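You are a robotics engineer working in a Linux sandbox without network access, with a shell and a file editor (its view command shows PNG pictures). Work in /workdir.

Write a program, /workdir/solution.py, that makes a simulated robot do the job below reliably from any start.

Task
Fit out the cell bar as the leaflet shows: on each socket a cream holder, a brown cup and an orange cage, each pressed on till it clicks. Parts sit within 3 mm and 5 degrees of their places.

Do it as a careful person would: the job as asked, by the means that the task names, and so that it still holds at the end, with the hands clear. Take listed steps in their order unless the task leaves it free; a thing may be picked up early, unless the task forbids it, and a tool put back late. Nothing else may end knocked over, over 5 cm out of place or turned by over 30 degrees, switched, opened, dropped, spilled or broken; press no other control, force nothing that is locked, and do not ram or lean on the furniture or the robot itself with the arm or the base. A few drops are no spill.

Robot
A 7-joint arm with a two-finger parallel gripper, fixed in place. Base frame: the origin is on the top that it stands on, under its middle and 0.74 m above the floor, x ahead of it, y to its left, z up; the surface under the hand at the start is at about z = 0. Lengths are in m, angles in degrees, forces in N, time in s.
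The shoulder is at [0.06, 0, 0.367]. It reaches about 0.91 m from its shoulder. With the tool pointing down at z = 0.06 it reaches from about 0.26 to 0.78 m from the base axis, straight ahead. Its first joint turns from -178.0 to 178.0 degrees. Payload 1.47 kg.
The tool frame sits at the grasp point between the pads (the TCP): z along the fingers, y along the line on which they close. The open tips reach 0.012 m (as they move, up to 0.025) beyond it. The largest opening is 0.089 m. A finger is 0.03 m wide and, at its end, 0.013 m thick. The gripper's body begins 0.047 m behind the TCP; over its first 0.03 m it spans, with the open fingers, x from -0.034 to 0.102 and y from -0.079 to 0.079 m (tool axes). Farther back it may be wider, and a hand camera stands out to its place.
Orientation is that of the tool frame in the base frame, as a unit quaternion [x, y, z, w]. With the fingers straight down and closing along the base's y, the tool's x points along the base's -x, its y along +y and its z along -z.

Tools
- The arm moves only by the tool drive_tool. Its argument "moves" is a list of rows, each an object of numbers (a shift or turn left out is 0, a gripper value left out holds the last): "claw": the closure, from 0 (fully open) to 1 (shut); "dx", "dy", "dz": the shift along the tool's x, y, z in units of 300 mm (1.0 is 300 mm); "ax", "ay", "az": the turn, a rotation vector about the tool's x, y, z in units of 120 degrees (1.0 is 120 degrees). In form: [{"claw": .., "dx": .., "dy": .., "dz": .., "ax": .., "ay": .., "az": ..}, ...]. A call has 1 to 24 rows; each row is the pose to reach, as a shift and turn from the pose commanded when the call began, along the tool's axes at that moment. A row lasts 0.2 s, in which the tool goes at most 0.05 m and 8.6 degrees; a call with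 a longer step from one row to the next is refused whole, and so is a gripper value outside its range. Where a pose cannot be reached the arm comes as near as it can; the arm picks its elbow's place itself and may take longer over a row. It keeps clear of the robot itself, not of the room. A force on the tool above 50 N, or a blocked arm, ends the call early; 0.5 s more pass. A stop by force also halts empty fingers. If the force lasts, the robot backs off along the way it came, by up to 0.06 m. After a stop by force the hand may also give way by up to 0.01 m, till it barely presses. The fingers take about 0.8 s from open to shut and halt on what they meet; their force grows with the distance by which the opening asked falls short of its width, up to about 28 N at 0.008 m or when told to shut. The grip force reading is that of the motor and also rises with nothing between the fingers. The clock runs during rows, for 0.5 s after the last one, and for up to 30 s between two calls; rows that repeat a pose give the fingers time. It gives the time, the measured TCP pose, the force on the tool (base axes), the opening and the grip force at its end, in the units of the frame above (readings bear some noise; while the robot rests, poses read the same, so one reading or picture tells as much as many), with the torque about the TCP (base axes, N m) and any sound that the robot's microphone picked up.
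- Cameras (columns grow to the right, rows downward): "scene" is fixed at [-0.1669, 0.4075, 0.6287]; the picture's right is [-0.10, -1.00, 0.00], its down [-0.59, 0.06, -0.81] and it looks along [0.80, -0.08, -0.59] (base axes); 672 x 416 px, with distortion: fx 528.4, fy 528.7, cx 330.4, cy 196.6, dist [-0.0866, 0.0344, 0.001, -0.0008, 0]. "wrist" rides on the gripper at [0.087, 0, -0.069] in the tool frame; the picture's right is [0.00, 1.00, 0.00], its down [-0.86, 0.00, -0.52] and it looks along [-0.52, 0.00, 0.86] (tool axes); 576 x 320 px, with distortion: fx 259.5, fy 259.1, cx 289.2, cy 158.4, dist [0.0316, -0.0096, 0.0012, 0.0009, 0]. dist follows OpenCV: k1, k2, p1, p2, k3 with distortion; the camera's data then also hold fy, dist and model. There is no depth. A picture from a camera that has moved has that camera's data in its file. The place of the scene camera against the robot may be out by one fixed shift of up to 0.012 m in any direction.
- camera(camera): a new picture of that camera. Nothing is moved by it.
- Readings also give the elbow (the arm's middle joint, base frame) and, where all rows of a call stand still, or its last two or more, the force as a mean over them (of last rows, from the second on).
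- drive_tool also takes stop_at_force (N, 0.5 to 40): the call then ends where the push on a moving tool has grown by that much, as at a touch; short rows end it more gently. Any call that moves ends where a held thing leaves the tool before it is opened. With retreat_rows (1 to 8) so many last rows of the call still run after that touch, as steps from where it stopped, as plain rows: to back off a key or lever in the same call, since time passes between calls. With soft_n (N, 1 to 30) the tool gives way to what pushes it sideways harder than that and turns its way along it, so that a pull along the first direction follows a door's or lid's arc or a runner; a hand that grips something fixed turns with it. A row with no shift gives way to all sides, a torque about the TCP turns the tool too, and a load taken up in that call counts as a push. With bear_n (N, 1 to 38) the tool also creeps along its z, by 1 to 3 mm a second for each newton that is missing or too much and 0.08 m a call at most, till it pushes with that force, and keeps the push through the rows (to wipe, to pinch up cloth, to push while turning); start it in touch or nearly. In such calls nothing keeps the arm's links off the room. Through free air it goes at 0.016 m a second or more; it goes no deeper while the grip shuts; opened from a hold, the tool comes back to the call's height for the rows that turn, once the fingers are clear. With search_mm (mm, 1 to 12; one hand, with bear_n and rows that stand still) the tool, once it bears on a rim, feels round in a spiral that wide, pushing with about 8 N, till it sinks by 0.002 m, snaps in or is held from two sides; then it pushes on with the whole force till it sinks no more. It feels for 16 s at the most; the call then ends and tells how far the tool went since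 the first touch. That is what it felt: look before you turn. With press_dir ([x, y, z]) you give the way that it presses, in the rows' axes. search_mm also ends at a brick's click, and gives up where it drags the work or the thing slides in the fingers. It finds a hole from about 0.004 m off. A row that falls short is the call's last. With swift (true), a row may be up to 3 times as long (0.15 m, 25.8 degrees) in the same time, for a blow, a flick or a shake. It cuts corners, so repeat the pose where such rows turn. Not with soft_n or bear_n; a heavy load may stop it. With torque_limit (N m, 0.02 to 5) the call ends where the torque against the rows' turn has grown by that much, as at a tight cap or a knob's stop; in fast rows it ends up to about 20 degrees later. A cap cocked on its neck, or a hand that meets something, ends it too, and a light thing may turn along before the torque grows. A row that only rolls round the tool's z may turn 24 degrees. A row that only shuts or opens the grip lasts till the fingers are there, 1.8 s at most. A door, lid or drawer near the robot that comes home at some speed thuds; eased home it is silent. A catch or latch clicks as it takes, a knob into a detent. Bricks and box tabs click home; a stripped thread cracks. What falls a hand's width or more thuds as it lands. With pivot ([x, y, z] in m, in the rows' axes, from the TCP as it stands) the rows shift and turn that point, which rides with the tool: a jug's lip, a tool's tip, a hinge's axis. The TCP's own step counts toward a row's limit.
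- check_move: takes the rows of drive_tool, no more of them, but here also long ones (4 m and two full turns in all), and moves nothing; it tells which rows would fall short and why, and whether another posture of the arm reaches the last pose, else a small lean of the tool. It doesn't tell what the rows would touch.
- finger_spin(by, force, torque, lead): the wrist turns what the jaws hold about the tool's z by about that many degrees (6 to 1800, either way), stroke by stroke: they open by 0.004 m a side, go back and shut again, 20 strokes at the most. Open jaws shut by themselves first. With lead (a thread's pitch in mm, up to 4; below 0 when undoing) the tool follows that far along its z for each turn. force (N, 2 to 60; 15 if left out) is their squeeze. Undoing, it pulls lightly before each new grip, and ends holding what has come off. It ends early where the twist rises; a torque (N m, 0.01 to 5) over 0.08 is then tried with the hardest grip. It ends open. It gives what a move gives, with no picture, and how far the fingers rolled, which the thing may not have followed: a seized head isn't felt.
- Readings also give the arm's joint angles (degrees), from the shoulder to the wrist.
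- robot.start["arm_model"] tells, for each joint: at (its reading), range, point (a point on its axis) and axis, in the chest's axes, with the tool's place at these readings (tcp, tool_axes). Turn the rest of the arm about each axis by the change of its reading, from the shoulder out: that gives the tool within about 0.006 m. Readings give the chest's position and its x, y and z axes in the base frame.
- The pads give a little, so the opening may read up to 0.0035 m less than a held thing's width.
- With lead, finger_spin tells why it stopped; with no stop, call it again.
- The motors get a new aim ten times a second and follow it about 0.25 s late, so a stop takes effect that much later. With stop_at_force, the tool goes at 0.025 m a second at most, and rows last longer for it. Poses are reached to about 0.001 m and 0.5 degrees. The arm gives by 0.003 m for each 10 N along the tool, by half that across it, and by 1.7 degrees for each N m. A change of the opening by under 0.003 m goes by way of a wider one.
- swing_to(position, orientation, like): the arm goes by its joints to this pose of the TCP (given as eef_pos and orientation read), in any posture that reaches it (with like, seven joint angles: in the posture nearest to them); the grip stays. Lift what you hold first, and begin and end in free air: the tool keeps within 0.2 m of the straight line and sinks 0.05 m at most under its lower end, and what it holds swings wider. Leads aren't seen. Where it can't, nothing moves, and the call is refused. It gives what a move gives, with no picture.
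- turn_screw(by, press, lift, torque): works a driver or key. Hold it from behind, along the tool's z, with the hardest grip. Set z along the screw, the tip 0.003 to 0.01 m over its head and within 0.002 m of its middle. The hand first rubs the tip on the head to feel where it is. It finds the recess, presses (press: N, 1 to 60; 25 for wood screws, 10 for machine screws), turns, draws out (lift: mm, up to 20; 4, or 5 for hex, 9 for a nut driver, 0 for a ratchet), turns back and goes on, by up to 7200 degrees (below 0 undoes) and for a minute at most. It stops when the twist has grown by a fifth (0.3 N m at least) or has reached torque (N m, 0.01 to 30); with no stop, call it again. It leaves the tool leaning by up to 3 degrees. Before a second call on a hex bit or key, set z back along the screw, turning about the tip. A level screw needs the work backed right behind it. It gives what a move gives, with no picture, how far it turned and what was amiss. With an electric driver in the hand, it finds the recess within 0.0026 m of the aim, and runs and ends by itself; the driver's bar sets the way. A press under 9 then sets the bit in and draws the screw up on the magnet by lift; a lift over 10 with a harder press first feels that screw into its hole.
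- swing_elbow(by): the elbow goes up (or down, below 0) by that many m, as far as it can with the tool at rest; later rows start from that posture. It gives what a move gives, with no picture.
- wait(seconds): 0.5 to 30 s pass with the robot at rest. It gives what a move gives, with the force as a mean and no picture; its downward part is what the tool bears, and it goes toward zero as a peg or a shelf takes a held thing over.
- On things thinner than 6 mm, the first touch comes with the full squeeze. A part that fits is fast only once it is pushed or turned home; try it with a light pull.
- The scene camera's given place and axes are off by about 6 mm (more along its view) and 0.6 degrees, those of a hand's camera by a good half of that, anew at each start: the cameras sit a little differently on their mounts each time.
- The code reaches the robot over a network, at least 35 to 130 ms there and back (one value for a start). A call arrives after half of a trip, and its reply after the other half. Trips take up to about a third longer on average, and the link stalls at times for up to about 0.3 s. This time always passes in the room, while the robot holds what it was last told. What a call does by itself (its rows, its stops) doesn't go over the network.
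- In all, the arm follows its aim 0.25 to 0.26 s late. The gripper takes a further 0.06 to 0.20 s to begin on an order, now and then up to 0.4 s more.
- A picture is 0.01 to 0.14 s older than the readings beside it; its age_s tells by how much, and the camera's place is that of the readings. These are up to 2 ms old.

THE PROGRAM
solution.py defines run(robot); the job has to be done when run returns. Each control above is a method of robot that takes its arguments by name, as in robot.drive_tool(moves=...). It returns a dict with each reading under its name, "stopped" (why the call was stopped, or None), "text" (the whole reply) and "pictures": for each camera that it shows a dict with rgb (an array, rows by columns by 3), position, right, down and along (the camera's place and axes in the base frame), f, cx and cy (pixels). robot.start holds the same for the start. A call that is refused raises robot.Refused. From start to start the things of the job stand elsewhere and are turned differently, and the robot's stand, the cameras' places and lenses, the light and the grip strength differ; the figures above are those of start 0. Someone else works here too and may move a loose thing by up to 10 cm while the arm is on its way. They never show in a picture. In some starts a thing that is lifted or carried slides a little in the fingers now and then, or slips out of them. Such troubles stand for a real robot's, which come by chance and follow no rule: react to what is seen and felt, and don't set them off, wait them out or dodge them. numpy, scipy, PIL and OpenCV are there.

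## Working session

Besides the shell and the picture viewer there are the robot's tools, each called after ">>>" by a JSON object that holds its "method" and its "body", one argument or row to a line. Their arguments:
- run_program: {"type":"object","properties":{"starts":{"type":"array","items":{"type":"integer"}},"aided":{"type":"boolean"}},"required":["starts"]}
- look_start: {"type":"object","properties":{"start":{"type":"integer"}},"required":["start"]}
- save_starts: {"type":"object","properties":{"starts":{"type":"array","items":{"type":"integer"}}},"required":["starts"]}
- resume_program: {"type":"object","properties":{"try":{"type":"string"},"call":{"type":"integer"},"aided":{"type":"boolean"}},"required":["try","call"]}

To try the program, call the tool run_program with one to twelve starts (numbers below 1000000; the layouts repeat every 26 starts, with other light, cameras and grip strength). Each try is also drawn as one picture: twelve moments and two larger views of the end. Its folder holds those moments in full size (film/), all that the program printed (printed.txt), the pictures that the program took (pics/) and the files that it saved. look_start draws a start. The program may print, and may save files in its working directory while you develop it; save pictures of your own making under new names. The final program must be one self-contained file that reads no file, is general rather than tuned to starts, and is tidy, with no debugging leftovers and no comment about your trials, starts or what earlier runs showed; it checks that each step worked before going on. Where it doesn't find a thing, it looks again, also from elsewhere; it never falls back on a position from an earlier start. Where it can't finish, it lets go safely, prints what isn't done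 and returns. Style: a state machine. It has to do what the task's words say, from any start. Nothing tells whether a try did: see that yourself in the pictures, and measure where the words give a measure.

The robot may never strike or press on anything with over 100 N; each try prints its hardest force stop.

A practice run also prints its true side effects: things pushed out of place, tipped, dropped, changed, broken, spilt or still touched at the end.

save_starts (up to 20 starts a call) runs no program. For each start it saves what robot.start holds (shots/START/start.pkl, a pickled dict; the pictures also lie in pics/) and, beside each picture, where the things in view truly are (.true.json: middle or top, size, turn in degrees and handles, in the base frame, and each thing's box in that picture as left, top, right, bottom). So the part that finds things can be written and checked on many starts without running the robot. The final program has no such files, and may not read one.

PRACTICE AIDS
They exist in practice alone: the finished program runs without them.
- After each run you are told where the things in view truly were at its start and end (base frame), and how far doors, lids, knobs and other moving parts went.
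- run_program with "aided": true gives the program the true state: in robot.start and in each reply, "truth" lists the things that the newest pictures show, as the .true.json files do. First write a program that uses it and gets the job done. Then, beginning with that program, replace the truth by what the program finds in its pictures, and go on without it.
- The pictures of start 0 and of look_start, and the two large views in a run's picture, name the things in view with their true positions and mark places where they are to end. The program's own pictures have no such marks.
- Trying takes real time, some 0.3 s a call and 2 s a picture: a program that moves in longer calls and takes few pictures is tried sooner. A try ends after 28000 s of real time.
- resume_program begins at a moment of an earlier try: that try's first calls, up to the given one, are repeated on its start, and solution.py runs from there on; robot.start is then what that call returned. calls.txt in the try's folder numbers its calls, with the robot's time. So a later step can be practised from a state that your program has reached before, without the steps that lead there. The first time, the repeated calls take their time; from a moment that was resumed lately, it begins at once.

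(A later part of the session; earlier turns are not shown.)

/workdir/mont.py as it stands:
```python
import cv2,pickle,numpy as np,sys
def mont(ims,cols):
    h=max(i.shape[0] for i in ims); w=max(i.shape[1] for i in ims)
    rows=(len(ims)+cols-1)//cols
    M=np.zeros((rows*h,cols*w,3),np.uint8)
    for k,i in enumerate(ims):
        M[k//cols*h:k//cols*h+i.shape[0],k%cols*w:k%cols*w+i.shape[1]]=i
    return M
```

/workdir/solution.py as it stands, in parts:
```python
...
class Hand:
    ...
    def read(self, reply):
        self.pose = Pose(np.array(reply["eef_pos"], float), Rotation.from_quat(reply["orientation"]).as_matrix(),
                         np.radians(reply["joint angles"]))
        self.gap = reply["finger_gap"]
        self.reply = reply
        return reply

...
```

```bash
cd /workdir && cat src/45_edges.py src/46_find.py
```

```text
# ---------------------------------------------------------------- exact places from edges

@dataclass
class Edges:
    """Points on a thing, and the edge found for each in a picture."""
    view: View
    points: np.ndarray
    pixels: np.ndarray
    normals: np.ndarray

    def misses(self, points):
        return np.sum((self.view.project(points) - self.pixels) * self.normals, axis=1)


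def rim(view, points, count=48):
    """Evenly spread points on the outline of a convex thing, with their outward normals in the picture."""
    points = points.reshape(-1, 3)
    pixels = view.project(points)
    order = cv2.convexHull(pixels.astype(np.float32), returnPoints=False)[:, 0]
    order = np.r_[order, order[0]]
    way = np.r_[0, np.cumsum(np.linalg.norm(np.diff(pixels[order], axis=0), axis=1))]
    marks = np.linspace(0, way[-1], count, endpoint=False)
    spread = np.stack([np.interp(marks, way, column) for column in points[order].T], -1)
    pixels = view.project(spread)
    tangents = np.roll(pixels, -1, 0) - np.roll(pixels, 1, 0)
    normals = tangents[:, ::-1] * [1, -1] / (np.linalg.norm(tangents, axis=1, keepdims=True) + 1e-9)
    return spread, normals * np.sign(np.sum(normals * (pixels - pixels.mean(0))))


def trace(view, image, points, normals, reach, least_fall):
    """Looks along each normal, `reach` pixels either way, for where the image falls most steeply."""
    offsets = np.arange(-reach - 0.5, reach + 0.51, 0.25)
    start = view.project(points)
    fall = -np.gradient(view.pick(image, start[:, None] + offsets[:, None] * normals[:, None], cv2.INTER_CUBIC), axis=1) * 4
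    fall = cv2.GaussianBlur(fall, (5, 1), 1.2)
    seen = ~np.isnan(fall).any(axis=1) & ~view.behind_bar(points)
    peak = np.argmax(np.nan_to_num(fall), axis=1)
    rows, peak_in = np.arange(len(peak)), np.clip(peak, 1, len(offsets) - 2)
    before, top, after = (fall[rows, peak_in + k] for k in (-1, 0, 1))
    good = seen & (peak == peak_in) & (top > least_fall)
    exact = offsets[peak_in] + 0.125 * (before - after) / np.minimum(before - 2 * top + after, -1e-9)
    return Edges(view, points[good], (start + exact[:, None] * normals)[good], normals[good])


def circle(centre, radius, count=48):
    return centre + radius * heading(np.arange(count) * 360 / count)


def socket_edges(view, bar, index, reach):
    """A bare socket's outline, where the pale strip lies behind it."""
    foot = bar.to_base([SOCKETS[index], 0, 0])
    points, normals = rim(view, np.array([circle(foot + z * UP, r) for z, r in SOCKET_RINGS]))
    behind = bar.to_local(view.onto_plane(view.project(points), STRIP[2]))
    keep = (np.abs(behind[:, 1]) < 0.0115) & (points[:, 2] < 0.032)
    return trace(view, -np.exp(view.light), points[keep], normals[keep], reach, 0.08) if keep.any() else None


def part_edges(view, part, reach):
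    """The edges that show a part best: a standing holder's bright top, else its coloured outline."""
    if part.kind is HOLDER and abs(part.axis[2]) > 0.9:
        top = circle(part.centre + UP * HOLDER.height / 2, HOLDER.radius)
        return trace(view, np.exp(view.light), *rim(view, top), reach, 0.06)
    return trace(view, np.minimum(view.red, 0.3 if part.kind is HOLDER else 0.9), *rim(view, part.outline(32)), reach, 0.025)


def calibrate(views, bar, mount):
    """Finds the wrist camera's true mounting together with the bar's exact place, from the bare sockets."""
    for reach in (4, 2.5, 1.5):
        sockets = [e for v in views for k in range(len(SOCKETS)) if (e := socket_edges(v, bar, k, reach))]
        if sum(len(e.points) for e in sockets) < 60:
            raise Trouble("the sockets' edges do not show")

        def misses(x, bar=bar, sockets=sockets):
            for view in views:
                view.remount(x[:6])
            moved = Frame(bar.origin + at_height(x[6:8], 0), bar.angle + np.degrees(x[8]))
            out = [e.misses(moved.to_base(bar.to_local(e.points))) - x[9] for e in sockets]
            return np.concatenate(out + [x[:6] / 0.01, x[9:]])

        x = least_squares(misses, np.r_[mount, np.zeros(4)], loss="cauchy", f_scale=0.15 * reach,
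                          x_scale=[1e-3] * 3 + [3e-3] * 3 + [1e-3, 1e-3, 1e-2, 1], max_nfev=25).x
        miss = np.median(np.abs(misses(x)))
        mount, bar = x[:6], Frame(bar.origin + at_height(x[6:8], 0), bar.angle + np.degrees(x[8]))
    if miss > 0.6:
        raise Trouble("the pictures of the sockets do not agree")
    return mount, bar


# ---------------------------------------------------------------- finding the loose parts

def contour(view, kind, centres, axes):
    """For parts placed so: points on their outlines as this view sees them, and the outward ways."""
    ray = unit(centres - view.eye)
    side = unit(np.cross(ray, axes) + 1e-9)
    lengthwise = np.cross(side, ray)
    turns = np.radians([0, 30, 60, 88, -30, -60, -88])
    outward = np.cos(turns)[:, None] * lengthwise[:, None] + np.sin(turns)[:, None] * side[:, None]
    radial = unit(outward - np.sum(outward * axes[:, None], -1, keepdims=True) * axes[:, None])
    half = axes[:, None] * kind.height / 2
    top, foot = half + kind.radius * radial, -half - kind.rings[0][1] * radial
    flank = np.array([-0.2, 0.4])[:, None] * half + kind.radius * side[:, None]
    points = np.concatenate([top, foot, flank, flank - 2 * kind.radius * side[:, None]], axis=1)
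    ways = np.concatenate([outward, -outward] + [s * side[:, None] for s in (1, 1, -1, -1)], axis=1)
    return centres[:, None] + points, ways


def mean_shown(values):
    """The mean of each row, or nan where much of the row is hidden."""
    shown = np.mean(~np.isnan(values), axis=-1)
    return np.where(shown > 0.65, np.nan_to_num(values).mean(axis=-1) / np.maximum(shown, 0.65), np.nan)


def likeness(views, kind, centres, axes):
    """How well the outlines of parts placed so match the pictures: 1 at best, nan where none shows them."""
    scores = []
    for view in views:
        points, ways = contour(view, kind, centres, axes)
        margin = (0.0012 + 1.2 * np.linalg.norm(centres - view.eye, axis=1) / view.focal[0])[:, None, None]
        core = 0.7 * centres[:, None] + 0.3 * points[:, ::2]
        inner = view.sample(view.tints[kind], np.concatenate([points - margin * ways, core], axis=1))
        outer = view.pick((1 - view.tints[kind]) * (1 + view.plain) / 2, view.project(points + margin * ways))
        scores.append(mean_shown(inner) + mean_shown(outer) - 1)
    count = np.sum(~np.isnan(scores), axis=0)
    return np.where(count > 0, np.nansum(scores, axis=0) / (count + 0.05), np.nan)


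def match(views, part):
    return likeness(views, part.kind, part.centre[None], part.axis[None])[0]


def markedness(views, part):
    """How clearly the pictures show a part's marks where it has them."""
    falls = [0.0]
    for mark in part.kind.marks:
        rings = part.outline(24, mark)
        end = {0: -1, part.kind.height: 1}.get(mark[0][0])
        normals = end * part.axis if end else unit(rings[0] - rings[0].mean(axis=0))
        for view in views:
            bright, dark = view.sample(view.light, rings)
            falls += list((bright - dark)[np.sum(unit(view.eye - rings[0]) * normals, axis=1) > 0.45])
    return np.nanmean(np.clip(falls, -0.7, 0.7))


def fitness(views, part):
    return np.nan_to_num(match(views, part)) + 0.3 * markedness(views, part) + 0.03 * part.upright


def tinted_spots(views, kind, z):
    """Places at height z that have the kind's colour in most pictures that show them."""
    spots = [np.zeros((0, 3))]
    for view in views:
        core = cv2.erode((view.tints[kind] > 0.5).astype(np.uint8), np.ones((3, 3), np.uint8))
        rows, columns = np.nonzero(core & view.in_the_open())
        if len(rows):
            spots.append(view.onto_plane(np.c_[columns, rows], z))
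    step = 0.003 if kind is CAGE else 0.0015
    spots = np.unique(np.round(np.vstack(spots)[:, :2] / step), axis=0) * step
    spots = np.c_[spots, np.full(len(spots), z)][np.hypot(*spots.T) < 1.0]
    spots = spots[::len(spots) // 30000 + 1]
    votes = [np.nan_to_num(view.sample(view.tints[kind], spots[None])[0] - 0.5) for view in views if len(spots)]
    return spots[np.sum(votes, axis=0) > 0] if votes else spots


def placings(views, world, kind):
    """Centres and axes worth trying for parts of a kind: standing or lying, on the table or on the bar."""
    centres, axes = [], []
    lying = heading(np.arange(0, 180, 10 if kind is CAGE else 30))
    for floor in (0, BOARD[2], STRIP[2]):
        for height, ways in ((kind.height / 2, [UP]), (kind.radius, lying)):
            spots = tinted_spots(views, kind, floor + height)
            spots = spots[(world.floor(spots) == floor) & (world.fixed_distance(spots) > 0)]
            spots = spots[::len(spots) // 1500 + 1]
            centres += [spots] * len(ways)
            axes += [np.tile(way, (len(spots), 1)) for way in ways]
    return centres, axes


def spot_parts(views, world, kind):
    """The parts of a kind that the pictures show. Each is then marked as hiding what lies behind it."""
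    centres, axes = placings(views, world, kind)
    scores = np.concatenate([np.nan_to_num(likeness(views, kind, c, a)) if len(c) else [] for c, a in zip(centres, axes)])
    centres, axes = np.vstack(centres), np.vstack(axes)
    scores -= 0.03 * (world.floor(centres) > 0)
    parts = []
    while len(scores) and scores.max() > 0.55:
        best = np.argmax(scores)
        near = rod_distance(centres, centres[best], axes[best], kind.radius, kind.height / 2) < 0.8 * kind.radius
        rivals = [np.argmax(scores * group) for group in (near & (axes[:, 2] > 0), near & (axes[:, 2] == 0))]
        guesses = [Part(kind, centres[k], axes[k]) for k in rivals if near[k] and scores[k] > 0.3]
        guesses = [g for g in guesses + [g.flipped() for g in guesses] if sharpen(views, g) < 1 and match(views, g) > 0.5]
        scores[near] = 0
        if guesses:
            parts.append(max(guesses, key=lambda guess: fitness(views, guess)))
            for view in views:
                view.cover(parts[-1].outline(), 1)
    return parts


def sharpen(views, part):
    """Moves a part onto its edges; gives their median miss in pixels."""
    miss = np.inf
    for reach in (4, 2):
        edges = [e for view in views if len((e := part_edges(view, part, reach)).points) > 20]
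        if not edges:
            return np.inf

        def misses(x, edges=edges):
            turn = Rotation.from_rotvec(x[2] * part.lying * UP)
            out = [e.misses(turn.apply(e.points - part.centre) + part.centre + at_height(x, 0) / 1000) - x[3] for e in edges]
            return np.concatenate(out + [x * [0.1, 0.1, 1, 1]])

        fit = least_squares(misses, np.zeros(4), loss="cauchy", f_scale=0.2 * reach, x_scale=[1, 1, 0.1, 1], max_nfev=15)
        part.centre = part.centre + at_height(fit.x, 0) / 1000
        part.axis = Rotation.from_rotvec(fit.x[2] * UP).apply(part.axis)
        miss = float(np.median(np.abs(fit.fun)))
    return miss


def vanished(views, part):
    """Whether a picture shows bare table where the part should be."""
    core = 0.5 * (part.outline(6).reshape(1, -1, 3) + part.centre)
    return any(np.mean(view.sample(view.table, core) > 0.5) > 0.6 for view in views)


def confirm(views, part):
    """Sets a known part's place more exactly; False if the pictures speak against it."""
    if np.isnan(match(views, part)):
        return True
    closer = Part(part.kind, part.centre, part.axis)
    if not (sharpen(views, closer) < 1 and match(views, closer) > 0.55):
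        return False
    part.centre = closer.centre
    return True


def update_parts(views, world, target=None):
    """Strikes out the parts that have gone, checks the target part and adds new ones."""
    for view in views:
        for index in range(len(SOCKETS)):
            radius, top = world.stack(index)
            view.cover(np.array([circle(world.socket(index) + z * UP, radius, 12) for z in (STRIP[2], top)]), 1)
    world.parts = [part for part in world.parts if not vanished(views, part)]
    for part in sorted(world.parts, key=lambda part: part is target):
        if part is target and not part.studied:
            part.doubtful = not confirm(views, part)
        for view in views:
            view.cover(part.outline(), 2)
    for kind in (CAGE, HOLDER, CUP):
        world.parts += spot_parts(views, world, kind)


def shows_on_socket(views, world, index, kind):
    """The least share of the kind's colour that the pictures show at the top of a part on that socket."""
    ring = circle(world.socket(index) + UP * (kind.seat + kind.height), 0.78 * kind.radius, 24)
    shares = [mean_shown(view.sample(view.tints[kind], ring[None]))[0] for view in views]
    return min((share for share in shares if not np.isnan(share)), default=np.nan)


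def find_table(views, world):
    """Places well inside the table's edges, with nothing on them but the bar or known parts."""
    grid = plane_grid(world.bar, 0.5, 0.5, 0.01, 0.0)
    table = np.max([np.nan_to_num(view.sample(view.table, grid)) for view in views], axis=0) > 0.5
    table |= (world.distance(grid) < 0.015) & (world.fixed_distance(grid) > 0.015)
    return grid[cv2.erode(table.astype(np.uint8), np.ones((9, 9), np.uint8), borderValue=0) > 0]
```

```bash
cd /workdir && cat src/50_hand.py src/60_plan.py
```

```text
# ---------------------------------------------------------------- moving the hand

@dataclass
class Pose:
    position: np.ndarray
    axes: np.ndarray
    joints: np.ndarray = None

    def carries(self, load):
        """A load at this pose, in the base frame."""
        return Part(load.kind, self.position + self.axes @ load.centre, self.axes @ load.axis)


class Hand:
    """Drives the robot and keeps track of the measured and the commanded pose."""

    def __init__(self, robot, world):
        self.robot, self.world = robot, world
        self.linkage = Linkage(robot.start)
        self.read(robot.start)
        self.aim = self.pose
        self.mount = np.zeros(6)
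        self.load = None                      # the held part, in the tool's frame
        self.hold_gap = 0.0
        wrist = robot.start["pictures"]["wrist"]
        self.eye = (np.array(wrist["position"]) - self.pose.position) @ self.pose.axes
        self.gaze = np.array(wrist["along"]) @ self.pose.axes

    def read(self, reply):
        self.pose = Pose(np.array(reply["eef_pos"], float), Rotation.from_quat(reply["orientation"]).as_matrix(),
                         np.radians(reply["joint angles"]))
        self.gap = reply["finger_gap"]
        self.reply = reply
        return reply

    def picture(self):
        """A wrist picture, with the fingers' places in it."""
        picture = self.robot.camera(camera="wrist")["pictures"]["wrist"]
        return dict(picture, fingers=self.fingers())

    def fingers(self):
        points = finger_points(self.gap)
        return [self.pose.position + points[side] @ self.pose.axes.T for side in (points[:, 1] > 0, points[:, 1] <= 0)]

    def view(self, picture, bar=None):
        view = View(picture, self.mount)
        for finger in picture["fingers"]:
            view.cover(finger, 2 if self.mount.any() else 12)
        if bar:
            view.allow_for(bar)
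        return view

    def drive(self, rows, **options):
        try:
            return self.read(self.robot.drive_tool(moves=rows, **options))
        except self.robot.Refused as refusal:
            raise Trouble(f"a move was refused: {refusal}") from None

    def wait(self, seconds):
        self.read(self.robot.wait(seconds=seconds))

    def set_gap(self, gap):
        if abs(gap - self.gap) > 0.002:
            self.drive([{"claw": float(np.clip(1 - gap / FULL_GAP, 0, 1))}])

    def hold(self, load):
        self.load, self.hold_gap = load, self.gap

    def check_hold(self):
        if abs(self.gap - self.hold_gap) > 0.002:
            raise Trouble(f"the {self.load.kind.name} has slipped: the fingers are {1000 * self.gap:.1f} mm apart")

    def line(self, position, step=0.04, **options):
        """A straight move that keeps the hand's turn; False if it was stopped on the way."""
        shift = (position - self.aim.position) @ self.aim.axes
        count = int(np.clip(np.ceil(np.linalg.norm(shift) / step), 1, 23))
        rows = [dict(zip(("dx", "dy", "dz"), (shift * min(k / count, 1) / 0.3).tolist())) for k in range(1, count + 2)]
        stopped = self.drive(rows, **options)["stopped"]
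        self.aim = Pose(self.pose.position if stopped else np.array(position), self.aim.axes)
        return not stopped

    def rise(self, z):
        if self.pose.position[2] < z - 0.01:
            self.line(at_height(self.aim.position, z))

    def reach(self, position, way):
        """Comes gently along `way` to just this position, taking up the joints' play; False if it touched something."""
        if not self.line(position - 0.004 * way + self.aim.position - self.pose.position, stop_at_force=6):
            return False
        for _ in range(2):
            miss = position - self.pose.position
            if np.linalg.norm(miss) > 0.0006 and not self.line(self.aim.position + miss):
                return False
        return True

    def bear(self, **options):
        """Presses straight down; True if something clicked."""
        reply = self.drive([{}] * 24, bear_n=10, press_dir=(-UP @ self.pose.axes).tolist(), **options)
        self.aim = Pose(self.pose.position, self.aim.axes)
        return "snap" in str(reply.get("heard"))

    def straighten(self):
        """Stands the upper arm upright, where the first and the third joint can trade their turns freely."""
        first, third, last = self.pose.joints[[0, 2, 6]]
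        if abs(np.degrees(third)) < 20:
            return
        around = np.radians(bearing(self.pose.position - self.linkage.shoulder))
        joints = np.array([first, 0, around - first, np.radians(112), 0, np.radians(68), last])
        position, axes, _, _ = self.linkage.forward(joints[None])
        self.travel(Pose(position[0], axes[0], joints))

    def swing(self, pose):
        """Goes by the joints to a pose; False if the robot finds no way."""
        try:
            self.read(self.robot.swing_to(position=pose.position.tolist(),
                                          orientation=Rotation.from_matrix(pose.axes).as_quat().tolist(),
                                          like=np.degrees(pose.joints).tolist()))
        except self.robot.Refused:
            return False
        self.aim = self.pose if self.reply["stopped"] else pose
        if self.reply["stopped"]:
            raise Trouble(f"a swing was stopped: {self.reply['stopped']}")
        return True

    def room(self, positions, axes, gap, load=None, skip=None, joints=None):
        """The least distance of the hand, its load and the forearm from things, for each pose."""
        fingers = finger_points(gap)
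        body = np.vstack([PALM, fingers] + ([] if load is None else list(load.outline(8))))
        points = positions[:, None] + body @ axes.transpose(0, 2, 1)
        room = np.minimum(self.world.distance(points, skip).min(axis=1), points[:, :len(PALM), 2].min(axis=1))
        if joints is not None:
            balls = self.linkage.forearm(joints)
            room = np.minimum(room, np.minimum(self.world.distance(balls), balls[..., 2]).min(axis=1) - 0.05)
        return room

    def is_clear(self, start, end):
        """Whether a swing between two postures keeps off things; one that starts or ends near them may stay so."""
        share = np.linspace(0, 1, 4 + int(np.degrees(np.abs(end - start) * [1, 1, 1, 1, 0.5, 0.5, 0.3]).max() / 2))
        joints = start + share[:, None] * (end - start)
        positions, axes, _, _ = self.linkage.forward(joints)
        room = self.room(positions, axes, self.gap, self.load, joints=joints)
        sag = positions[[0, -1], 2].min() - positions[:, 2].min()
        return sag < 0.025 and room.min() >= min(0.012, room[0] - 0.003, room[-1] - 0.003)

    def detours(self, goal):
        """Higher poses with a clear swing to them and a clear one on to the goal."""
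        start = self.pose.joints
        seeds = start + np.array([0.5, 0, 1, 0.25, 0.75])[:, None] * (goal.joints - start)
        places, axes, _, _ = self.linkage.forward(seeds)
        for z in (0.16, 0.21, 0.27, 0.34):
            for spots in (places, 0.45 * unit(places * [1, 1, 0])):
                positions = spots * [1, 1, 0] + z * UP
                joints, reached = self.linkage.solve(positions, axes, seeds)
                for k in np.flatnonzero(reached & (self.room(positions, axes, self.gap, self.load, joints=joints) > 0.015)):
                    moves = np.linalg.norm(positions[k] - self.pose.position) > 0.01
                    if moves and self.is_clear(start, joints[k]) and self.is_clear(joints[k], goal.joints):
                        yield Pose(positions[k], axes[k], joints[k])

    def travel(self, goal):
        """Swings to a pose, by a detour if the direct way is not clear."""
        for _ in range(4):
            if self.is_clear(self.pose.joints, goal.joints) and self.swing(goal):
                return
            if not any(map(self.swing, self.detours(goal))):
                break
        raise Trouble("there is no clear way for the arm")

    def vantage(self, target, distance, yaw, tilt):
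        """A free pose from which the camera looks at `target`, turned and tilted about as asked; or None."""
        turns, tilts = (a.ravel() for a in np.meshgrid(np.arange(-40, 41, 10), np.arange(-10, 41, 10)))
        axes = tool_axes(yaw + turns, tilts)
        positions = target - axes @ (self.eye + distance * self.gaze)
        joints, reached = self.linkage.solve(positions, axes)
        free = reached & (self.room(positions, axes, FULL_GAP, joints=joints) > 0.02)
        cost = np.abs(turns) + 1.5 * np.abs(tilts - tilt) + 0.3 * np.degrees(np.abs(joints[:, 2]) + 0.3 * np.abs(joints[:, 4]))
        best = np.argmin(np.where(free, cost, np.inf))
        return Pose(positions[best], axes[best], joints[best]) if free[best] else None


# ---------------------------------------------------------------- planning errands

YAWS = np.arange(0, 360, 10.0)
PLAY = 0.0065             # between an open finger and the part
LEAST_ROOM = 0.0025
HALF_FINGER = 0.0155
STEEPEST = 66             # the most that the hand can lean at the table
OVERHANG = -0.011         # held at this crossing, a part reaches the table before the leaning fingers do
# The hand's tilt, where the part crosses the fingertips' edge, and a cost for gripping so.
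STYLES = ((0, 0, 0), (0, 0.005, 0.8), (0, -0.005, 0.8), (10, -0.004, 2), (-10, 0.004, 2), (0, 0.009, 2.5), (0, -0.009, 2.5),
          (10, -0.009, 3), (-10, 0.009, 3), (0, 0.013, 4), (0, -0.013, 4), (20, -0.009, 4), (-20, 0.009, 4),
          (30, -0.009, 6), (-30, 0.009, 6), (40, -0.009, 8), (-40, 0.009, 8), (50, -0.009, 10))


@dataclass
class Errand:
    """How a part is taken, and where it goes."""
    part: Part
    load: Part            # the part as it will lie in the hand
    pose: Pose
    hover: Pose
    cost: float
    tilt: float           # the hand's tilt as it lets go
    index: int = None     # the part's socket; None if it is put down on the table


def width(load):
    return load.kind.height if abs(load.axis[1]) > 0.7 else 2 * load.kind.radius


def open_gap(load):
    return width(load) + 2 * PLAY


def held_as(kind, axis, tilt, crossing, clear):
    """How a part lies in a hand at yaw 0 whose fingertips end `clear` over the floor; None if they would miss it."""
    axes = tool_axes(0, tilt)
    up, load = UP @ axes, Part(kind, np.zeros(3), axis @ axes)
    middle, highest = (kind.radius, kind.radius - 0.002) if abs(axis[2]) < 0.5 else (kind.height / 2, kind.height - 0.005)
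    edge = clear + HALF_FINGER * abs(up[0]) + crossing * up[0]
    load.centre = np.array([crossing, 0, tip_reach(width(load))]) + up * (middle - edge)
    return load if edge <= highest else None


def to_lowest(load, axes):
    """From the TCP to the point under the load's middle that is level with its lowest point."""
    return at_height(axes @ load.centre, np.min(load.outline() @ axes[2]))


def strain(joints):
    """A cost for postures near the joints' ends or with the elbow turned out."""
    angles = np.abs(np.degrees(joints))
    return angles[:, 2] / 30 + angles[:, 4] / 150 + np.maximum(angles[:, [3, 6]] - [168, 130], 0) @ [1 / 5, 1 / 30]


def scarce(room):
    """A cost that grows as the room left for the hand runs out."""
    return np.maximum(0.010 - room, 0) ** 2 * 1e5


def cheapest(errands):
    return min(filter(None, errands), key=lambda errand: errand.cost, default=None)


class Planner:
    def __init__(self, hand, world):
        self.hand, self.world = hand, world

    def carry_height(self):
        """A height for a carried part's lowest point that clears all parts."""
        return max([self.world.stack(k)[1] for k in range(len(SOCKETS))] + [CAGE.height]) + 0.016

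    def lane(self, ends, starts, axes, gap, skip):
        """Straight runs of the open hand: the postures at their starts and ends, and their cost."""
        linkage = self.hand.linkage
        end_joints, reached = linkage.solve(ends, axes)
        start_joints, also = linkage.solve(starts, axes, end_joints)
        room = np.where(reached & also & (np.abs(start_joints - end_joints).max(axis=1) < 0.7), np.inf, -1.0)
        for share in (0, 0.12, 0.25, 0.45, 0.7, 1):
            live = room > LEAST_ROOM
            if live.any():
                joints = (end_joints + share * (start_joints - end_joints))[live]
                places = (ends + share * (starts - ends))[live]
                room[live] = np.minimum(room[live], self.hand.room(places, axes[live], gap, None, skip, joints))
        turn = np.degrees(np.abs(start_joints[:, 6] - self.hand.pose.joints[6]))
        cost = scarce(room) + np.maximum(strain(start_joints), strain(end_joints)) + turn / 200
        return start_joints, end_joints, np.where(room > LEAST_ROOM, cost, np.inf)

    def sight(self, part, eyes):
        """How far the lines of sight to a part's top pass from other things."""
        top = at_height(part.centre, part.outline()[..., 2].max())
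        shares = np.linspace(0.06, 1, 24)[:, None]
        return self.world.distance(top + shares * (eyes[:, None] - top), part).min(axis=1)

    def take(self, part, load, axes, extra, tilt, index=None):
        """The errand with the best free one of these turns of the hand, or None."""
        ends = part.centre - axes @ load.centre
        starts = ends - axes[:, :, 2] * np.minimum(self.carry_height() / -axes[:, 2:, 2], 0.12)
        start_joints, end_joints, cost = self.lane(ends, starts, axes, open_gap(load), part)
        cost += extra + 4 * (self.sight(part, starts + axes @ self.hand.eye) < 0.006)
        k = np.argmin(cost)
        pose, hover = Pose(ends[k], axes[k], end_joints[k]), Pose(starts[k], axes[k], start_joints[k])
        return Errand(part, load, pose, hover, cost[k], tilt, index) if np.isfinite(cost[k]) else None

    def landings(self, load, tilt, place, index=None):
        """The free poses from which the load can go straight down onto a place, with their costs; the best first."""
        axes = tool_axes(YAWS, tilt)
        ends = place - np.array([to_lowest(load, turn) for turn in axes])
        starts = ends + UP * max(self.carry_height() - place[2], 0.03)
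        joints, _, cost = self.lane(ends, starts, axes, open_gap(load), index)
        return [(Pose(starts[k], axes[k], joints[k]), cost[k]) for k in np.argsort(cost) if np.isfinite(cost[k])]

    def over_socket(self, load, tilt, place, index):
        landings = self.landings(load, tilt, place, index)
        if not landings:
            raise Trouble("the way to the socket is not free")
        return landings[0][0]

    def fitting(self, parts, index):
        """The best errand that takes one of these upright parts to the socket."""
        best = None
        for tilt, crossing, extra in STYLES if parts else ():
            if best and best.cost < extra + 1:
                break
            kind = parts[0].kind
            load = held_as(kind, UP, tilt, crossing, kind.grip)
            landings = load and self.landings(load, tilt, self.world.socket(index) + UP * kind.seat, index)
            if landings:
                best = cheapest([best] + [self.take(part, load, tool_axes(YAWS, tilt), extra + landings[0][1], tilt, index)
                                          for part in parts])
        return best

    def tipping(self, part):
        """The errand that turns a part by a quarter: from its head onto its side, or from there onto its foot."""
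        kind = part.kind
        if part.lying:
            tilt = min(STEEPEST + kind.sway - 90, 0)
            load, yaws = held_as(kind, heading(0), tilt, OVERHANG, 0.0015), bearing(part.axis[None])
        else:
            tilt, yaws = 0, YAWS
            load = held_as(kind, -UP, tilt, OVERHANG, kind.height - 0.011)
        return self.take(part, load, tool_axes(yaws, tilt), 0, STEEPEST)

    def shifting(self, part):
        """The best errand that just moves a part to a clear place."""
        if part.lying:
            ways = [(heading(turn), bearing(part.axis[None]) - turn, 0.0015) for turn in (0, 90, 180, 270)]
        else:
            ways = [(part.axis, YAWS, CAGE.grip if part.kind is CAGE else 0.0035)]
        return cheapest(self.take(part, load, tool_axes(yaws, tilt), extra, tilt)
                        for axis, yaws, clear in ways for tilt, crossing, extra in STYLES
                        if (load := held_as(part.kind, axis, tilt, crossing, clear)))

    def freeing(self, parts):
        """An errand that brings one of these parts nearer to being fitted, if need be by moving a neighbour."""
        neighbours = [q for q in self.world.parts if not q.doubtful and q not in parts]
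        neighbours.sort(key=lambda q: min(apart(q.centre, part.centre) for part in parts))
        tips = (self.tipping(part) for part in parts if not part.upright)
        return next(filter(None, chain(tips, map(self.shifting, parts + neighbours[:2]))), None)

    def clearing(self, load, tilt, near):
        """A roomy place to put the load down where it can be taken again, and the pose over it."""
        spots = self.world.table
        room = self.world.distance(spots + 0.008 * UP)
        reach = np.hypot(*(spots - self.hand.linkage.shoulder)[:, :2].T)
        cost = np.linalg.norm(spots - at_height(near, 0), axis=1) + 3 * np.maximum(np.abs(reach - 0.45) - 0.1, 0)
        cost += 6 * np.maximum(0.07 - room, 0)
        for k in [k for k in np.argsort(cost) if room[k] > 0.03][:600:15]:
            for pose, effort in self.landings(load, tilt, spots[k])[:18:2]:
                part = pose.carries(load).settled()
                if effort < 7 and (part.upright or self.tipping(part)):
                    return spots[k], pose
        raise Trouble(f"there is no place to put the {load.kind.name} down")
```

```bash
cd /workdir && cat src/70_job.py exp/rec.py
```

```text
# ---------------------------------------------------------------- the job

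class State(Enum):
    FIND_BAR = auto()     # get the bar's rough place
    SURVEY = auto()       # measure the bar, the camera's mounting and the parts
    CHOOSE = auto()       # decide what comes next
    SEARCH = auto()       # look over the table for a missing part
    STUDY = auto()        # look at a part from all sides
    APPROACH = auto()     # go over the part and check that it is there
    TAKE = auto()
    CARRY = auto()
    PRESS = auto()        # press the part on till it clicks
    PUT_DOWN = auto()     # stand the part on the table instead
    LET_GO = auto()
    INSPECT = auto()      # check what the sockets carry
    PUSH_HOME = auto()    # press on a part that sits loosely on its socket
    RECOVER = auto()
    PARK = auto()
    DONE = auto()


MOST_ROUNDS = 110         # choices in all; a job without trouble takes 19
MOST_SETBACKS = 12


class Job:
    """The state machine: each state is a method that gives the next state."""

    def __init__(self, robot):
        self.robot = robot
        self.world = World()
        self.hand = Hand(robot, self.world)
        self.planner = Planner(self.hand, self.world)
        self.surveyed = False
        self.level = 0            # which kind of part is being fitted
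        self.errand = None
        self.place = None         # where the held part is to go
        self.way_out = None       # the free position from which the hand came down
        self.suspect = None       # the part to study
        self.loose = None         # the socket whose part has to be pushed home
        self.lookouts = []        # the places not yet searched
        self.rounds = 0
        self.setbacks = 0

    def run(self):
        state = State.FIND_BAR
        while state is not State.DONE:
            try:
                state = getattr(self, state.name.lower())()
            except Trouble as trouble:
                print(f"{state.name}: {trouble}")
                self.setbacks += 1
                state = State.DONE if state is State.PARK else State.RECOVER if self.setbacks < MOST_SETBACKS + 3 else State.PARK
        self.report()

    def report(self):
        missing = [f"{kind.name} {index + 1}" for index, count in enumerate(self.world.fitted) for kind in KINDS[count:]]
        print("Not done: " + ", ".join(missing) if missing else "All five holders, cups and cages are on.")

    # ------------------------------------------------------------ looking

    def pictures(self, wishes):
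        """Pictures from those of the vantages (target, distance, yaw, tilt) that the arm can get to."""
        pictures = []
        for pose in filter(None, (self.hand.vantage(*wish) for wish in wishes)):
            self.hand.travel(pose)
            self.hand.set_gap(FULL_GAP)
            pictures.append(self.hand.picture())
        return pictures

    def views(self, wishes):
        views = [self.hand.view(picture, self.world.bar) for picture in self.pictures(wishes)]
        if not views:
            raise Trouble("the arm cannot get to where it has to look")
        return views

    def round_trip(self, target, start, turns):
        """Yaws at these turns from `start`, in the order that is the shortest for the wrist."""
        return sorted(np.add(start, turns), key=lambda yaw: self.hand.pose.joints[6] * wrap(yaw - bearing(target)))

    def plan_search(self):
        """Spreads lookouts over the table, the nearest to the bar first."""
        self.lookouts = []
        for spot in sorted(self.world.table, key=lambda spot: apart(spot, self.world.bar.origin)):
            if all(apart(spot, other) > 0.17 for other in self.lookouts) and np.hypot(*spot[:2]) < 0.85:
                self.lookouts.append(spot)

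    def find_bar(self):
        hand, world = self.hand, self.world
        world.bar = None
        hand.rise(0.34)
        if self.setbacks % 6:
            outward = (0, 50, -50, 100, -100)[self.setbacks % 6 - 1]
            view = self.views([(0.45 * heading(outward), 0.5, outward, 20)])[0]
        else:
            view = View(self.robot.camera(camera="scene")["pictures"]["scene"])
        world.bar = spot_bar(view)
        if not world.bar:
            raise Trouble("the bar is not to be seen")
        world.leaflet = spot_leaflet([view], world.bar, 0.5, np.arange(0, 360, 4)) or world.leaflet
        hand.straighten()
        return State.SURVEY

    def survey(self):
        hand, world = self.hand, self.world
        middle, ahead = world.bar.origin, world.along_bar()
        high = self.pictures([(middle, 0.42, yaw, 20) for yaw in self.round_trip(middle, ahead, (-90, 0, 90, 160))])
        views = [hand.view(picture) for picture in high]
        bars = [bar for view in views if (bar := find_sockets(view, world.bar))]
        if len(bars) < 2:
            raise Trouble("the sockets are not to be seen")
        rough = Frame(np.median([bar.origin for bar in bars], axis=0), np.median([bar.angle for bar in bars]))
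        hand.mount, world.bar = calibrate(views, rough, hand.mount)
        leaflet = spot_leaflet(views, world.bar, 0.5, np.arange(0, 360, 4))
        if leaflet:
            world.leaflet, world.leaflet_doubt = leaflet, 0.008
        sides = np.repeat(self.round_trip(middle, ahead, (-90, 90)), 2)
        low = self.pictures([(world.bar.origin + heading(ahead) * shift, 0.24, yaw, 20)
                             for shift, yaw in zip((-0.1, 0.1, 0.1, -0.1), sides)])
        hand.mount, world.bar = calibrate([hand.view(picture) for picture in high + low], world.bar, hand.mount)
        views = [hand.view(picture, world.bar) for picture in high + low]
        update_parts(views, world)
        world.table = find_table(views, world)
        for part in world.parts:
            part.doubtful = not part.upright
        self.surveyed = True
        self.plan_search()
        return State.CHOOSE

    def search(self):
        target = self.lookouts.pop(0)
        pictures = self.pictures([(target, 0.28, yaw, 20) for yaw in self.round_trip(target, bearing(target), (-45, 45))])
        if pictures:
            update_parts([self.hand.view(picture, self.world.bar) for picture in pictures], self.world)
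        return State.CHOOSE

    def study(self):
        world, place = self.world, self.suspect.centre
        try:
            views = self.views([(place, 0.2, yaw, -10) for yaw in self.round_trip(place, bearing(place), (-135, -45, 45, 135))])
        finally:
            world.parts = [part for part in world.parts if not part.doubtful or apart(part.centre, place) > 0.04]
        update_parts(views, world)
        for part in world.parts:
            if part.doubtful and apart(part.centre, place) < 0.04:
                part.doubtful, part.studied = False, True
        return State.CHOOSE

    def inspect(self):
        world, kind = self.world, KINDS[self.level]
        middle = world.bar.origin + 0.05 * UP
        views = self.views([(middle, 0.26, yaw, 20) for yaw in self.round_trip(middle, world.along_bar(), (-90, 90))])
        for index in range(len(SOCKETS)):
            share = shows_on_socket(views, world, index, kind)
            if world.fitted[index] > self.level and share < 0.15:
                world.fitted[index] = self.level
                raise Trouble(f"{kind.name} {index + 1} is not on its socket")
            if world.fitted[index] == self.level and share > 0.5:
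                self.loose = index
                return State.PUSH_HOME
        update_parts(views, world)
        if min(world.fitted) > self.level:
            self.level += 1
            self.plan_search()
        return State.CHOOSE

    # ------------------------------------------------------------ working

    def choose(self):
        world = self.world
        self.rounds += 1
        if self.level == len(KINDS) or self.rounds > MOST_ROUNDS or self.setbacks >= MOST_SETBACKS:
            return State.PARK
        if not self.surveyed:
            return State.FIND_BAR
        kind = KINDS[self.level]
        bare = [index for index, count in enumerate(world.fitted) if count == self.level]
        parts = [part for part in world.parts if part.kind is kind]
        if not bare:
            return State.INSPECT
        self.suspect = next((part for part in parts if part.doubtful), None)
        parts = [part for part in parts if not part.doubtful]
        if len(parts) < len(bare) and (self.suspect or self.lookouts):
            return State.STUDY if self.suspect else State.SEARCH
        if not parts:
            print(f"No {kind.name} is to be found.")
            return State.PARK
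        index = min(bare, key=lambda k: apart(world.socket(k), self.hand.linkage.shoulder))
        self.errand = self.planner.fitting([part for part in parts if part.upright], index) or self.planner.freeing(parts)
        if not self.errand:
            for part in parts:
                part.doubtful = True
            raise Trouble(f"there is no way to take a {kind.name}")
        return State.APPROACH

    def approach(self):
        hand, errand = self.hand, self.errand
        hand.set_gap(min(hand.gap, open_gap(errand.load)))
        hand.travel(errand.hover)
        hand.set_gap(open_gap(errand.load))
        update_parts([hand.view(hand.picture(), self.world.bar)], self.world, errand.part)
        if errand.part not in self.world.parts or errand.part.doubtful:
            return State.CHOOSE
        self.errand = self.planner.take(errand.part, errand.load, errand.pose.axes[None], 0, errand.tilt, errand.index)
        return State.TAKE if self.errand else State.CHOOSE

    def take(self):
        hand, errand = self.hand, self.errand
        part, load = errand.part, errand.load
        part.doubtful, self.way_out = True, errand.hover.position
        if not hand.reach(errand.pose.position, errand.pose.axes[:, 2]):
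            raise Trouble("the hand met something on its way down")
        hand.set_gap(0)
        if abs(hand.gap - width(load)) > 0.0017:
            closed = hand.gap
            hand.set_gap(open_gap(load))
            raise Trouble(f"the fingers closed to {1000 * closed:.1f} mm, which does not fit the {part.kind.name}")
        self.world.parts.remove(part)
        hand.hold(Part(part.kind, ((part.centre - hand.pose.position) @ hand.pose.axes) * [1, 0, 1], load.axis))
        self.leave()
        return State.CARRY

    def leave(self):
        """Goes back to the free position from which the hand came down."""
        if self.way_out is not None and not self.hand.line(self.way_out, 0.02):
            raise Trouble(f"the way up was stopped: {self.hand.reply['stopped']}")
        self.way_out = None

    def carry(self):
        hand, errand, load = self.hand, self.errand, self.hand.load
        hand.check_hold()
        if errand.index is None:
            self.place, above = self.planner.clearing(load, errand.tilt, hand.pose.position)
        else:
            self.place = self.world.socket(errand.index) + UP * load.kind.seat
            above = self.planner.over_socket(load, errand.tilt, self.place, errand.index)
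        hand.travel(above)
        hand.check_hold()
        self.way_out = above.position
        return State.PUT_DOWN if errand.index is None else State.PRESS

    def press(self):
        hand, kind = self.hand, self.hand.load.kind
        ready = at_height(self.place, kind.meets + 0.008) - to_lowest(hand.load, hand.pose.axes)
        for spiral in (4, 9):
            if not hand.reach(ready, -UP) and hand.pose.position[2] > ready[2] + 0.012:
                raise Trouble(f"the {kind.name} was stopped on its way down: {hand.reply['stopped']}")
            hand.check_hold()
            if hand.bear(search_mm=spiral):
                self.world.fitted[self.errand.index] += 1
                return State.LET_GO
            hand.line(at_height(hand.aim.position, ready[2] + 0.012), 0.005)
        raise Trouble(f"the {kind.name} did not click")

    def put_down(self):
        hand = self.hand
        rest = self.place - to_lowest(hand.load, hand.pose.axes)
        if hand.reach(rest + 0.008 * UP, -UP):
            hand.line(hand.aim.position - 0.018 * UP, 0.001, stop_at_force=2)
        self.world.parts.append(hand.pose.carries(hand.load).settled())
        return State.LET_GO

    def let_go(self):
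        hand = self.hand
        hand.set_gap(open_gap(hand.load))
        hand.load = None
        self.leave()
        return State.CHOOSE

    def push_home(self):
        hand, world, kind = self.hand, self.world, KINDS[self.level]
        top = world.socket(self.loose) + UP * (kind.meets + kind.height)
        flush = Part(kind, UP * (tip_reach(0) - kind.height / 2), -UP)      # a load that ends where the fingers do
        above = self.planner.over_socket(flush, 0, top, self.loose)
        hand.set_gap(0)
        hand.travel(above)
        self.way_out = above.position
        hand.reach(top + UP * (tip_reach(0) + 0.004), -UP)
        clicked = hand.bear() or abs(hand.pose.position[2] - tip_reach(0) - kind.seat - kind.height) < 0.0015
        self.leave()
        if not clicked:
            raise Trouble(f"{kind.name} {self.loose + 1} does not go home")
        world.fitted[self.loose] += 1
        return State.CHOOSE

    def recover(self):
        hand = self.hand
        hand.wait(2)
        self.leave()
        if not self.surveyed:
            return State.CHOOSE
        self.plan_search()
        if hand.load and hand.gap > 0.002:
            hand.hold(hand.load)
            self.errand.index = None
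            return State.CARRY
        lost, hand.load = hand.load, None
        return State.INSPECT if lost else State.CHOOSE

    def park(self):
        hand = self.hand
        if hand.load:
            hand.line(at_height(hand.aim.position, 0.02), stop_at_force=2)
            hand.set_gap(open_gap(hand.load))
        hand.rise(0.25)
        return State.DONE


def run(robot):
    Job(robot).run()


import pickle as _pickle, time as _time, io as _io, contextlib as _ctx, re as _re, copy as _copy
_CAP = globals().get('_CAP', (900, 1500))
class _Recorder:
    def __init__(self, robot):
        self._r = robot; self.t0 = _time.time(); self.start = robot.start; self.Refused = robot.Refused; self.log = [('start', {}, robot.start)]; self.states = []
    def __getattr__(self, name):
        f = getattr(self._r, name)
        def call(**kw):
            if len(self.log) > _CAP[0] or _time.time() - self.t0 > _CAP[1]:
                raise SystemExit('DEV CAP')
            try:
                rep = f(**kw)
            except self.Refused as e:
                self.log.append((name, kw, {'refused': str(e)})); raise
            self.log.append((name, kw, rep)); return rep
        return call
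def _desc(p):
    return '%s(%.3f,%.3f,%.3f %s%s)' % (p.kind.name, *p.centre, 'up' if p.upright else 'ly%.0f' % bearing(p.axis) if p.lying else 'down', '?' if p.doubtful else '')
def _wrap(name):
    f = getattr(Job, name)
    def g(self):
        w = self.world; before = list(w.parts); n = len(_rec.log)
        _rec.states.append((n, name, self.hand.mount.copy(), w.bar and (w.bar.origin, w.bar.angle), w.leaflet and (w.leaflet.origin, w.leaflet.angle), list(w.fitted),
                            [(KINDS.index(p.kind), p.centre.copy(), p.axis.copy(), p.doubtful, p.studied, bool(self.errand and p is self.errand.part)) for p in w.parts]))
        print('#%d %s' % (n, name), end=' ')
        load = self.hand.load
        out = f(self)
        if name == 'choose' and out is State.APPROACH:
            e = self.errand; print('\n ', _desc(e.part), '->', e.index, 'tilt %.0f/%.0f x %.3f cost %.1f' % (np.degrees(np.arcsin(e.pose.axes[2, 0])), e.tilt, e.load.centre[0], e.cost), end=' ')
        if name == 'press':
            print('miss', (1000 * (self.hand.pose.carries(load).centre - UP * load.kind.height / 2 - self.place)).round(1), end=' ')
        if name == 'survey':
            print(self.hand.mount.round(4), w.bar, [sum(p.kind is k for p in w.parts) for k in KINDS], [_desc(p) for p in w.parts if p.doubtful], end=' ')
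        elif name not in ('take', 'put_down'):
            print(*['+' + _desc(p) for p in w.parts if p not in before], *['-' + _desc(p) for p in before if p not in w.parts], end=' ')
        return out
    setattr(Job, name, g)
for _s in State:
    if _s is not State.DONE: _wrap(_s.name.lower())
_run = run
def run(robot):
    global _rec
    _rec = rec = _Recorder(robot); t = _time.time(); c = _time.process_time(); out = _io.StringIO()
    try:
        with _ctx.redirect_stdout(out):
            _run(rec)
    finally:
        _pickle.dump(rec.log, open('log.pkl', 'wb')); _pickle.dump(rec.states, open('states.pkl', 'wb')); open('dbg.txt', 'w').write(out.getvalue())
        print('\n'.join(m[:130] for m in _re.findall(r'(?:[A-Z_]{4,}: |!!|Not done|All five).*', out.getvalue())[:14]))
        print('real %.0f s cpu %.0f s' % (_time.time() - t, _time.process_time() - c))
```

```bash
cd /workdir && cat src/*.py exp/rec.py > solution.py && python -c "import ast;ast.parse(open('solution.py').read())" && cat lib.py t6.py && nproc && free -g
```

```text
import glob
def build(upto='99'):
    return ''.join(open(f).read() for f in sorted(glob.glob('/workdir/src/*.py')) if f.split('/')[-1][:2]<=upto)
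open('/workdir/_sol.py','w').write(build())
from _sol import *
import pickle,json,time,sys,os
from mont import mont
np.set_printoptions(precision=4, suppress=True, linewidth=170)
def load(run): 
    import glob
    return pickle.load(open(glob.glob(f'/workdir/runs/*{run}/log.pkl')[-1] if not run.startswith('runs') else run+'/log.pkl','rb'))
def pics(log,cam='wrist'):
    return [(i,r['pictures'][cam]) for i,(n,k,r) in enumerate(log) if n=='camera' and cam in r['pictures']]
KN={'cup holder':HOLDER,'cell cup':CUP,'queen cage':CAGE}
class Fake:
    Refused=Exception
    def __init__(s,start): s.start=start
def views_of(log,mount=None):
    h=Hand(Fake(log[0][2]),World()); out=[]
    if mount is not None: h.mount=mount
    for i,(n,k,r) in enumerate(log):
        if 'eef_pos' in r: h.read(r)
        if n=='camera' and 'wrist' in r['pictures']:
            v=h.view(dict(r['pictures']['wrist'],fingers=h.fingers())); v.idx=i; v.pose=h.pose; v.gap=h.gap; v.truth=r.get('truth'); out.append(v)
    return out
def truth_parts(s):
    T=[t for c in ('scene','wrist') for t in json.load(open(f'/workdir/shots/{s%26}/pics/000_{c}.true.json'))['things'] if t['name'] in KN]
    return [Part(KN[n],np.array([*c[:2],KN[n].height/2])) for n,c in {(t['name'],tuple(t['centre'])) for t in T}]
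SURV={7:'007_start7',21:'007_start21',**{s:f'008_start{s}' for s in (16,19,20,24,3)}}
from lib import *
cal=pickle.load(open('cal.pkl','rb'))
for s,run in SURV.items():
    mount,(o,a),parts=cal[s]; w=World(); w.bar=Frame(o,a)
    log=load(run); V=views_of(log,mount); T=truth_parts(s)
    w.leaflet=spot_leaflet(V[:4],w.bar,.5,np.arange(0,360,4)); w.leaflet_doubt=.008
    t=time.time(); update_parts(V,w); P=w.parts; print(s,len(P),'%.1fs'%(time.time()-t))
    out=[]
    for p in P:
        d=min([apart(p.centre,q.centre) for q in T if q.kind is p.kind])
        out.append('%s%s d%.1f'%(p.kind.name[:3],'' if p.upright else ' LYING' if p.lying else ' DOWN',d*1000))
    print('  ',' | '.join(out))
2
               total        used        free      shared  buff/cache   available
Mem:               3           0           3           0           0           3
Swap:              0           0           0
```

>>> {"method": "run_program", "body": {
  "starts": [11,6]
}}

```text
start 11: the program ran to its end; ended at 453 s after 241 calls; force stops 0; side effects: none; picture: runs/016_start11/film.png
truly, at the start (base frame, m): cup holder middle [0.451, 0.059, 0.008], turned -140.0 degrees; cell cup middle [0.373, 0.102, 0.008], turned 57.0 degrees; queen cage middle [0.467, -0.024, 0.034], turned -7.0 degrees; cup holder middle [0.633, 0.062, 0.008], turned -169.0 degrees; cell cup middle [0.625, -0.01, 0.008], turned -99.0 degrees; queen cage middle [0.369, 0.017, 0.034], turned -76.0 degrees; cup holder middle [0.202, -0.179, 0.008], turned -62.0 degrees; cell cup middle [0.489, -0.203, 0.008], turned 166.0 degrees; queen cage middle [0.293, 0.003, 0.034], turned 82.0 degrees; cup holder middle [0.539, -0.237, 0.008], turned 125.0 degrees; cell cup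 middle [0.539, 0.062, 0.008], turned 99.0 degrees; queen cage middle [0.649, -0.054, 0.034], turned -9.0 degrees; cup holder middle [0.527, -0.02, 0.008], turned 120.0 degrees; cell cup middle [0.338, -0.147, 0.008], turned -57.0 degrees; queen cage middle [0.563, -0.188, 0.034], turned -175.0 degrees
truly, at the end (base frame, m): queen cage middle [0.49, -0.075, 0.065], turned -27.0 degrees; queen cage middle [0.44, -0.075, 0.065], turned -95.0 degrees; queen cage middle [0.54, -0.075, 0.065], turned 71.0 degrees; queen cage middle [0.39, -0.075, 0.065], turned -38.0 degrees; queen cage middle [0.34, -0.075, 0.065], turned -165.0 degrees; cell bar leaflet middle [0.377, -0.401, 0.133], turned 180.0 degrees
All five holders, cups and cages are on.
real 339 s cpu 41 s

start 6: the program ran to its end; ended at 358 s after 205 calls; force stops 0; side effects: none; picture: runs/016_start6/film.png
truly, at the start (base frame, m): cup holder middle [0.504, 0.123, 0.008], turned 72.0 degrees; cell cup middle [0.447, 0.296, 0.008], turned -104.0 degrees; queen cage middle [0.702, 0.346, 0.034], turned 158.0 degrees; cup holder middle [0.202, 0.215, 0.008], turned -87.0 degrees; cell cup middle [0.364, 0.353, 0.008], turned -167.0 degrees; queen cage middle [0.713, 0.186, 0.034], turned -140.0 degrees; cup holder middle [0.378, 0.173, 0.008], turned 165.0 degrees; cell cup middle [0.687, 0.089, 0.008], turned -109.0 degrees; queen cage middle [0.501, 0.344, 0.034], turned -142.0 degrees; cup holder middle [0.614, 0.361, 0.008], turned 91.0 degrees; cell cup middle [0.671, 0.202, 0.008], turned 177.0 degrees; queen cage middle [0.365, 0.119, 0.034], turned 157.0 degrees; cup holder middle [0.676, 0.294, 0.008], turned 35.0 degrees; cell cup middle [0.304, 0.115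, 0.008], turned -20.0 degrees; queen cage middle [0.422, 0.34, 0.034], turned -54.0 degrees; cell bar leaflet middle [0.504, -0.113, 0.133], turned -179.0 degrees
truly, at the end (base frame, m): cup holder middle [0.504, 0.123, 0.008], turned 72.0 degrees; cell cup middle [0.447, 0.296, 0.008], turned -104.0 degrees; queen cage middle [0.702, 0.346, 0.034], turned 158.0 degrees; cup holder middle [0.202, 0.215, 0.008], turned -87.0 degrees; cell cup middle [0.364, 0.353, 0.008], turned -167.0 degrees; queen cage middle [0.713, 0.186, 0.034], turned -140.0 degrees; cup holder middle [0.378, 0.173, 0.008], turned 165.0 degrees; cell cup middle [0.687, 0.089, 0.008], turned -109.0 degrees; queen cage middle [0.501, 0.344, 0.034], turned -142.0 degrees; cup holder middle [0.614, 0.361, 0.008], turned 91.0 degrees; cell cup middle [0.671, 0.202, 0.008], turned 177.0 degrees; queen cage middle [0.365, 0.119, 0.034], turned 157.0 degrees; cup holder middle [0.676, 0.294, 0.008], turned 35.0 degrees; cell cup middle [0.304, 0.115, 0.008], turned -20.0 degrees; queen cage middle [0.422, 0.34, 0.034], turned -54.0 degrees; cell bar leaflet middle [0.503, -0.115, 0.133], turned -179.0 degrees
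Not done: holder 1, cup 1, cage 1, holder 2, cup 2, cage 2, holder 3, cup 3, cage 3, holder 4, cup 4, cage 4, holder 5, cup 5, cag
real 317 s cpu 94 s
```

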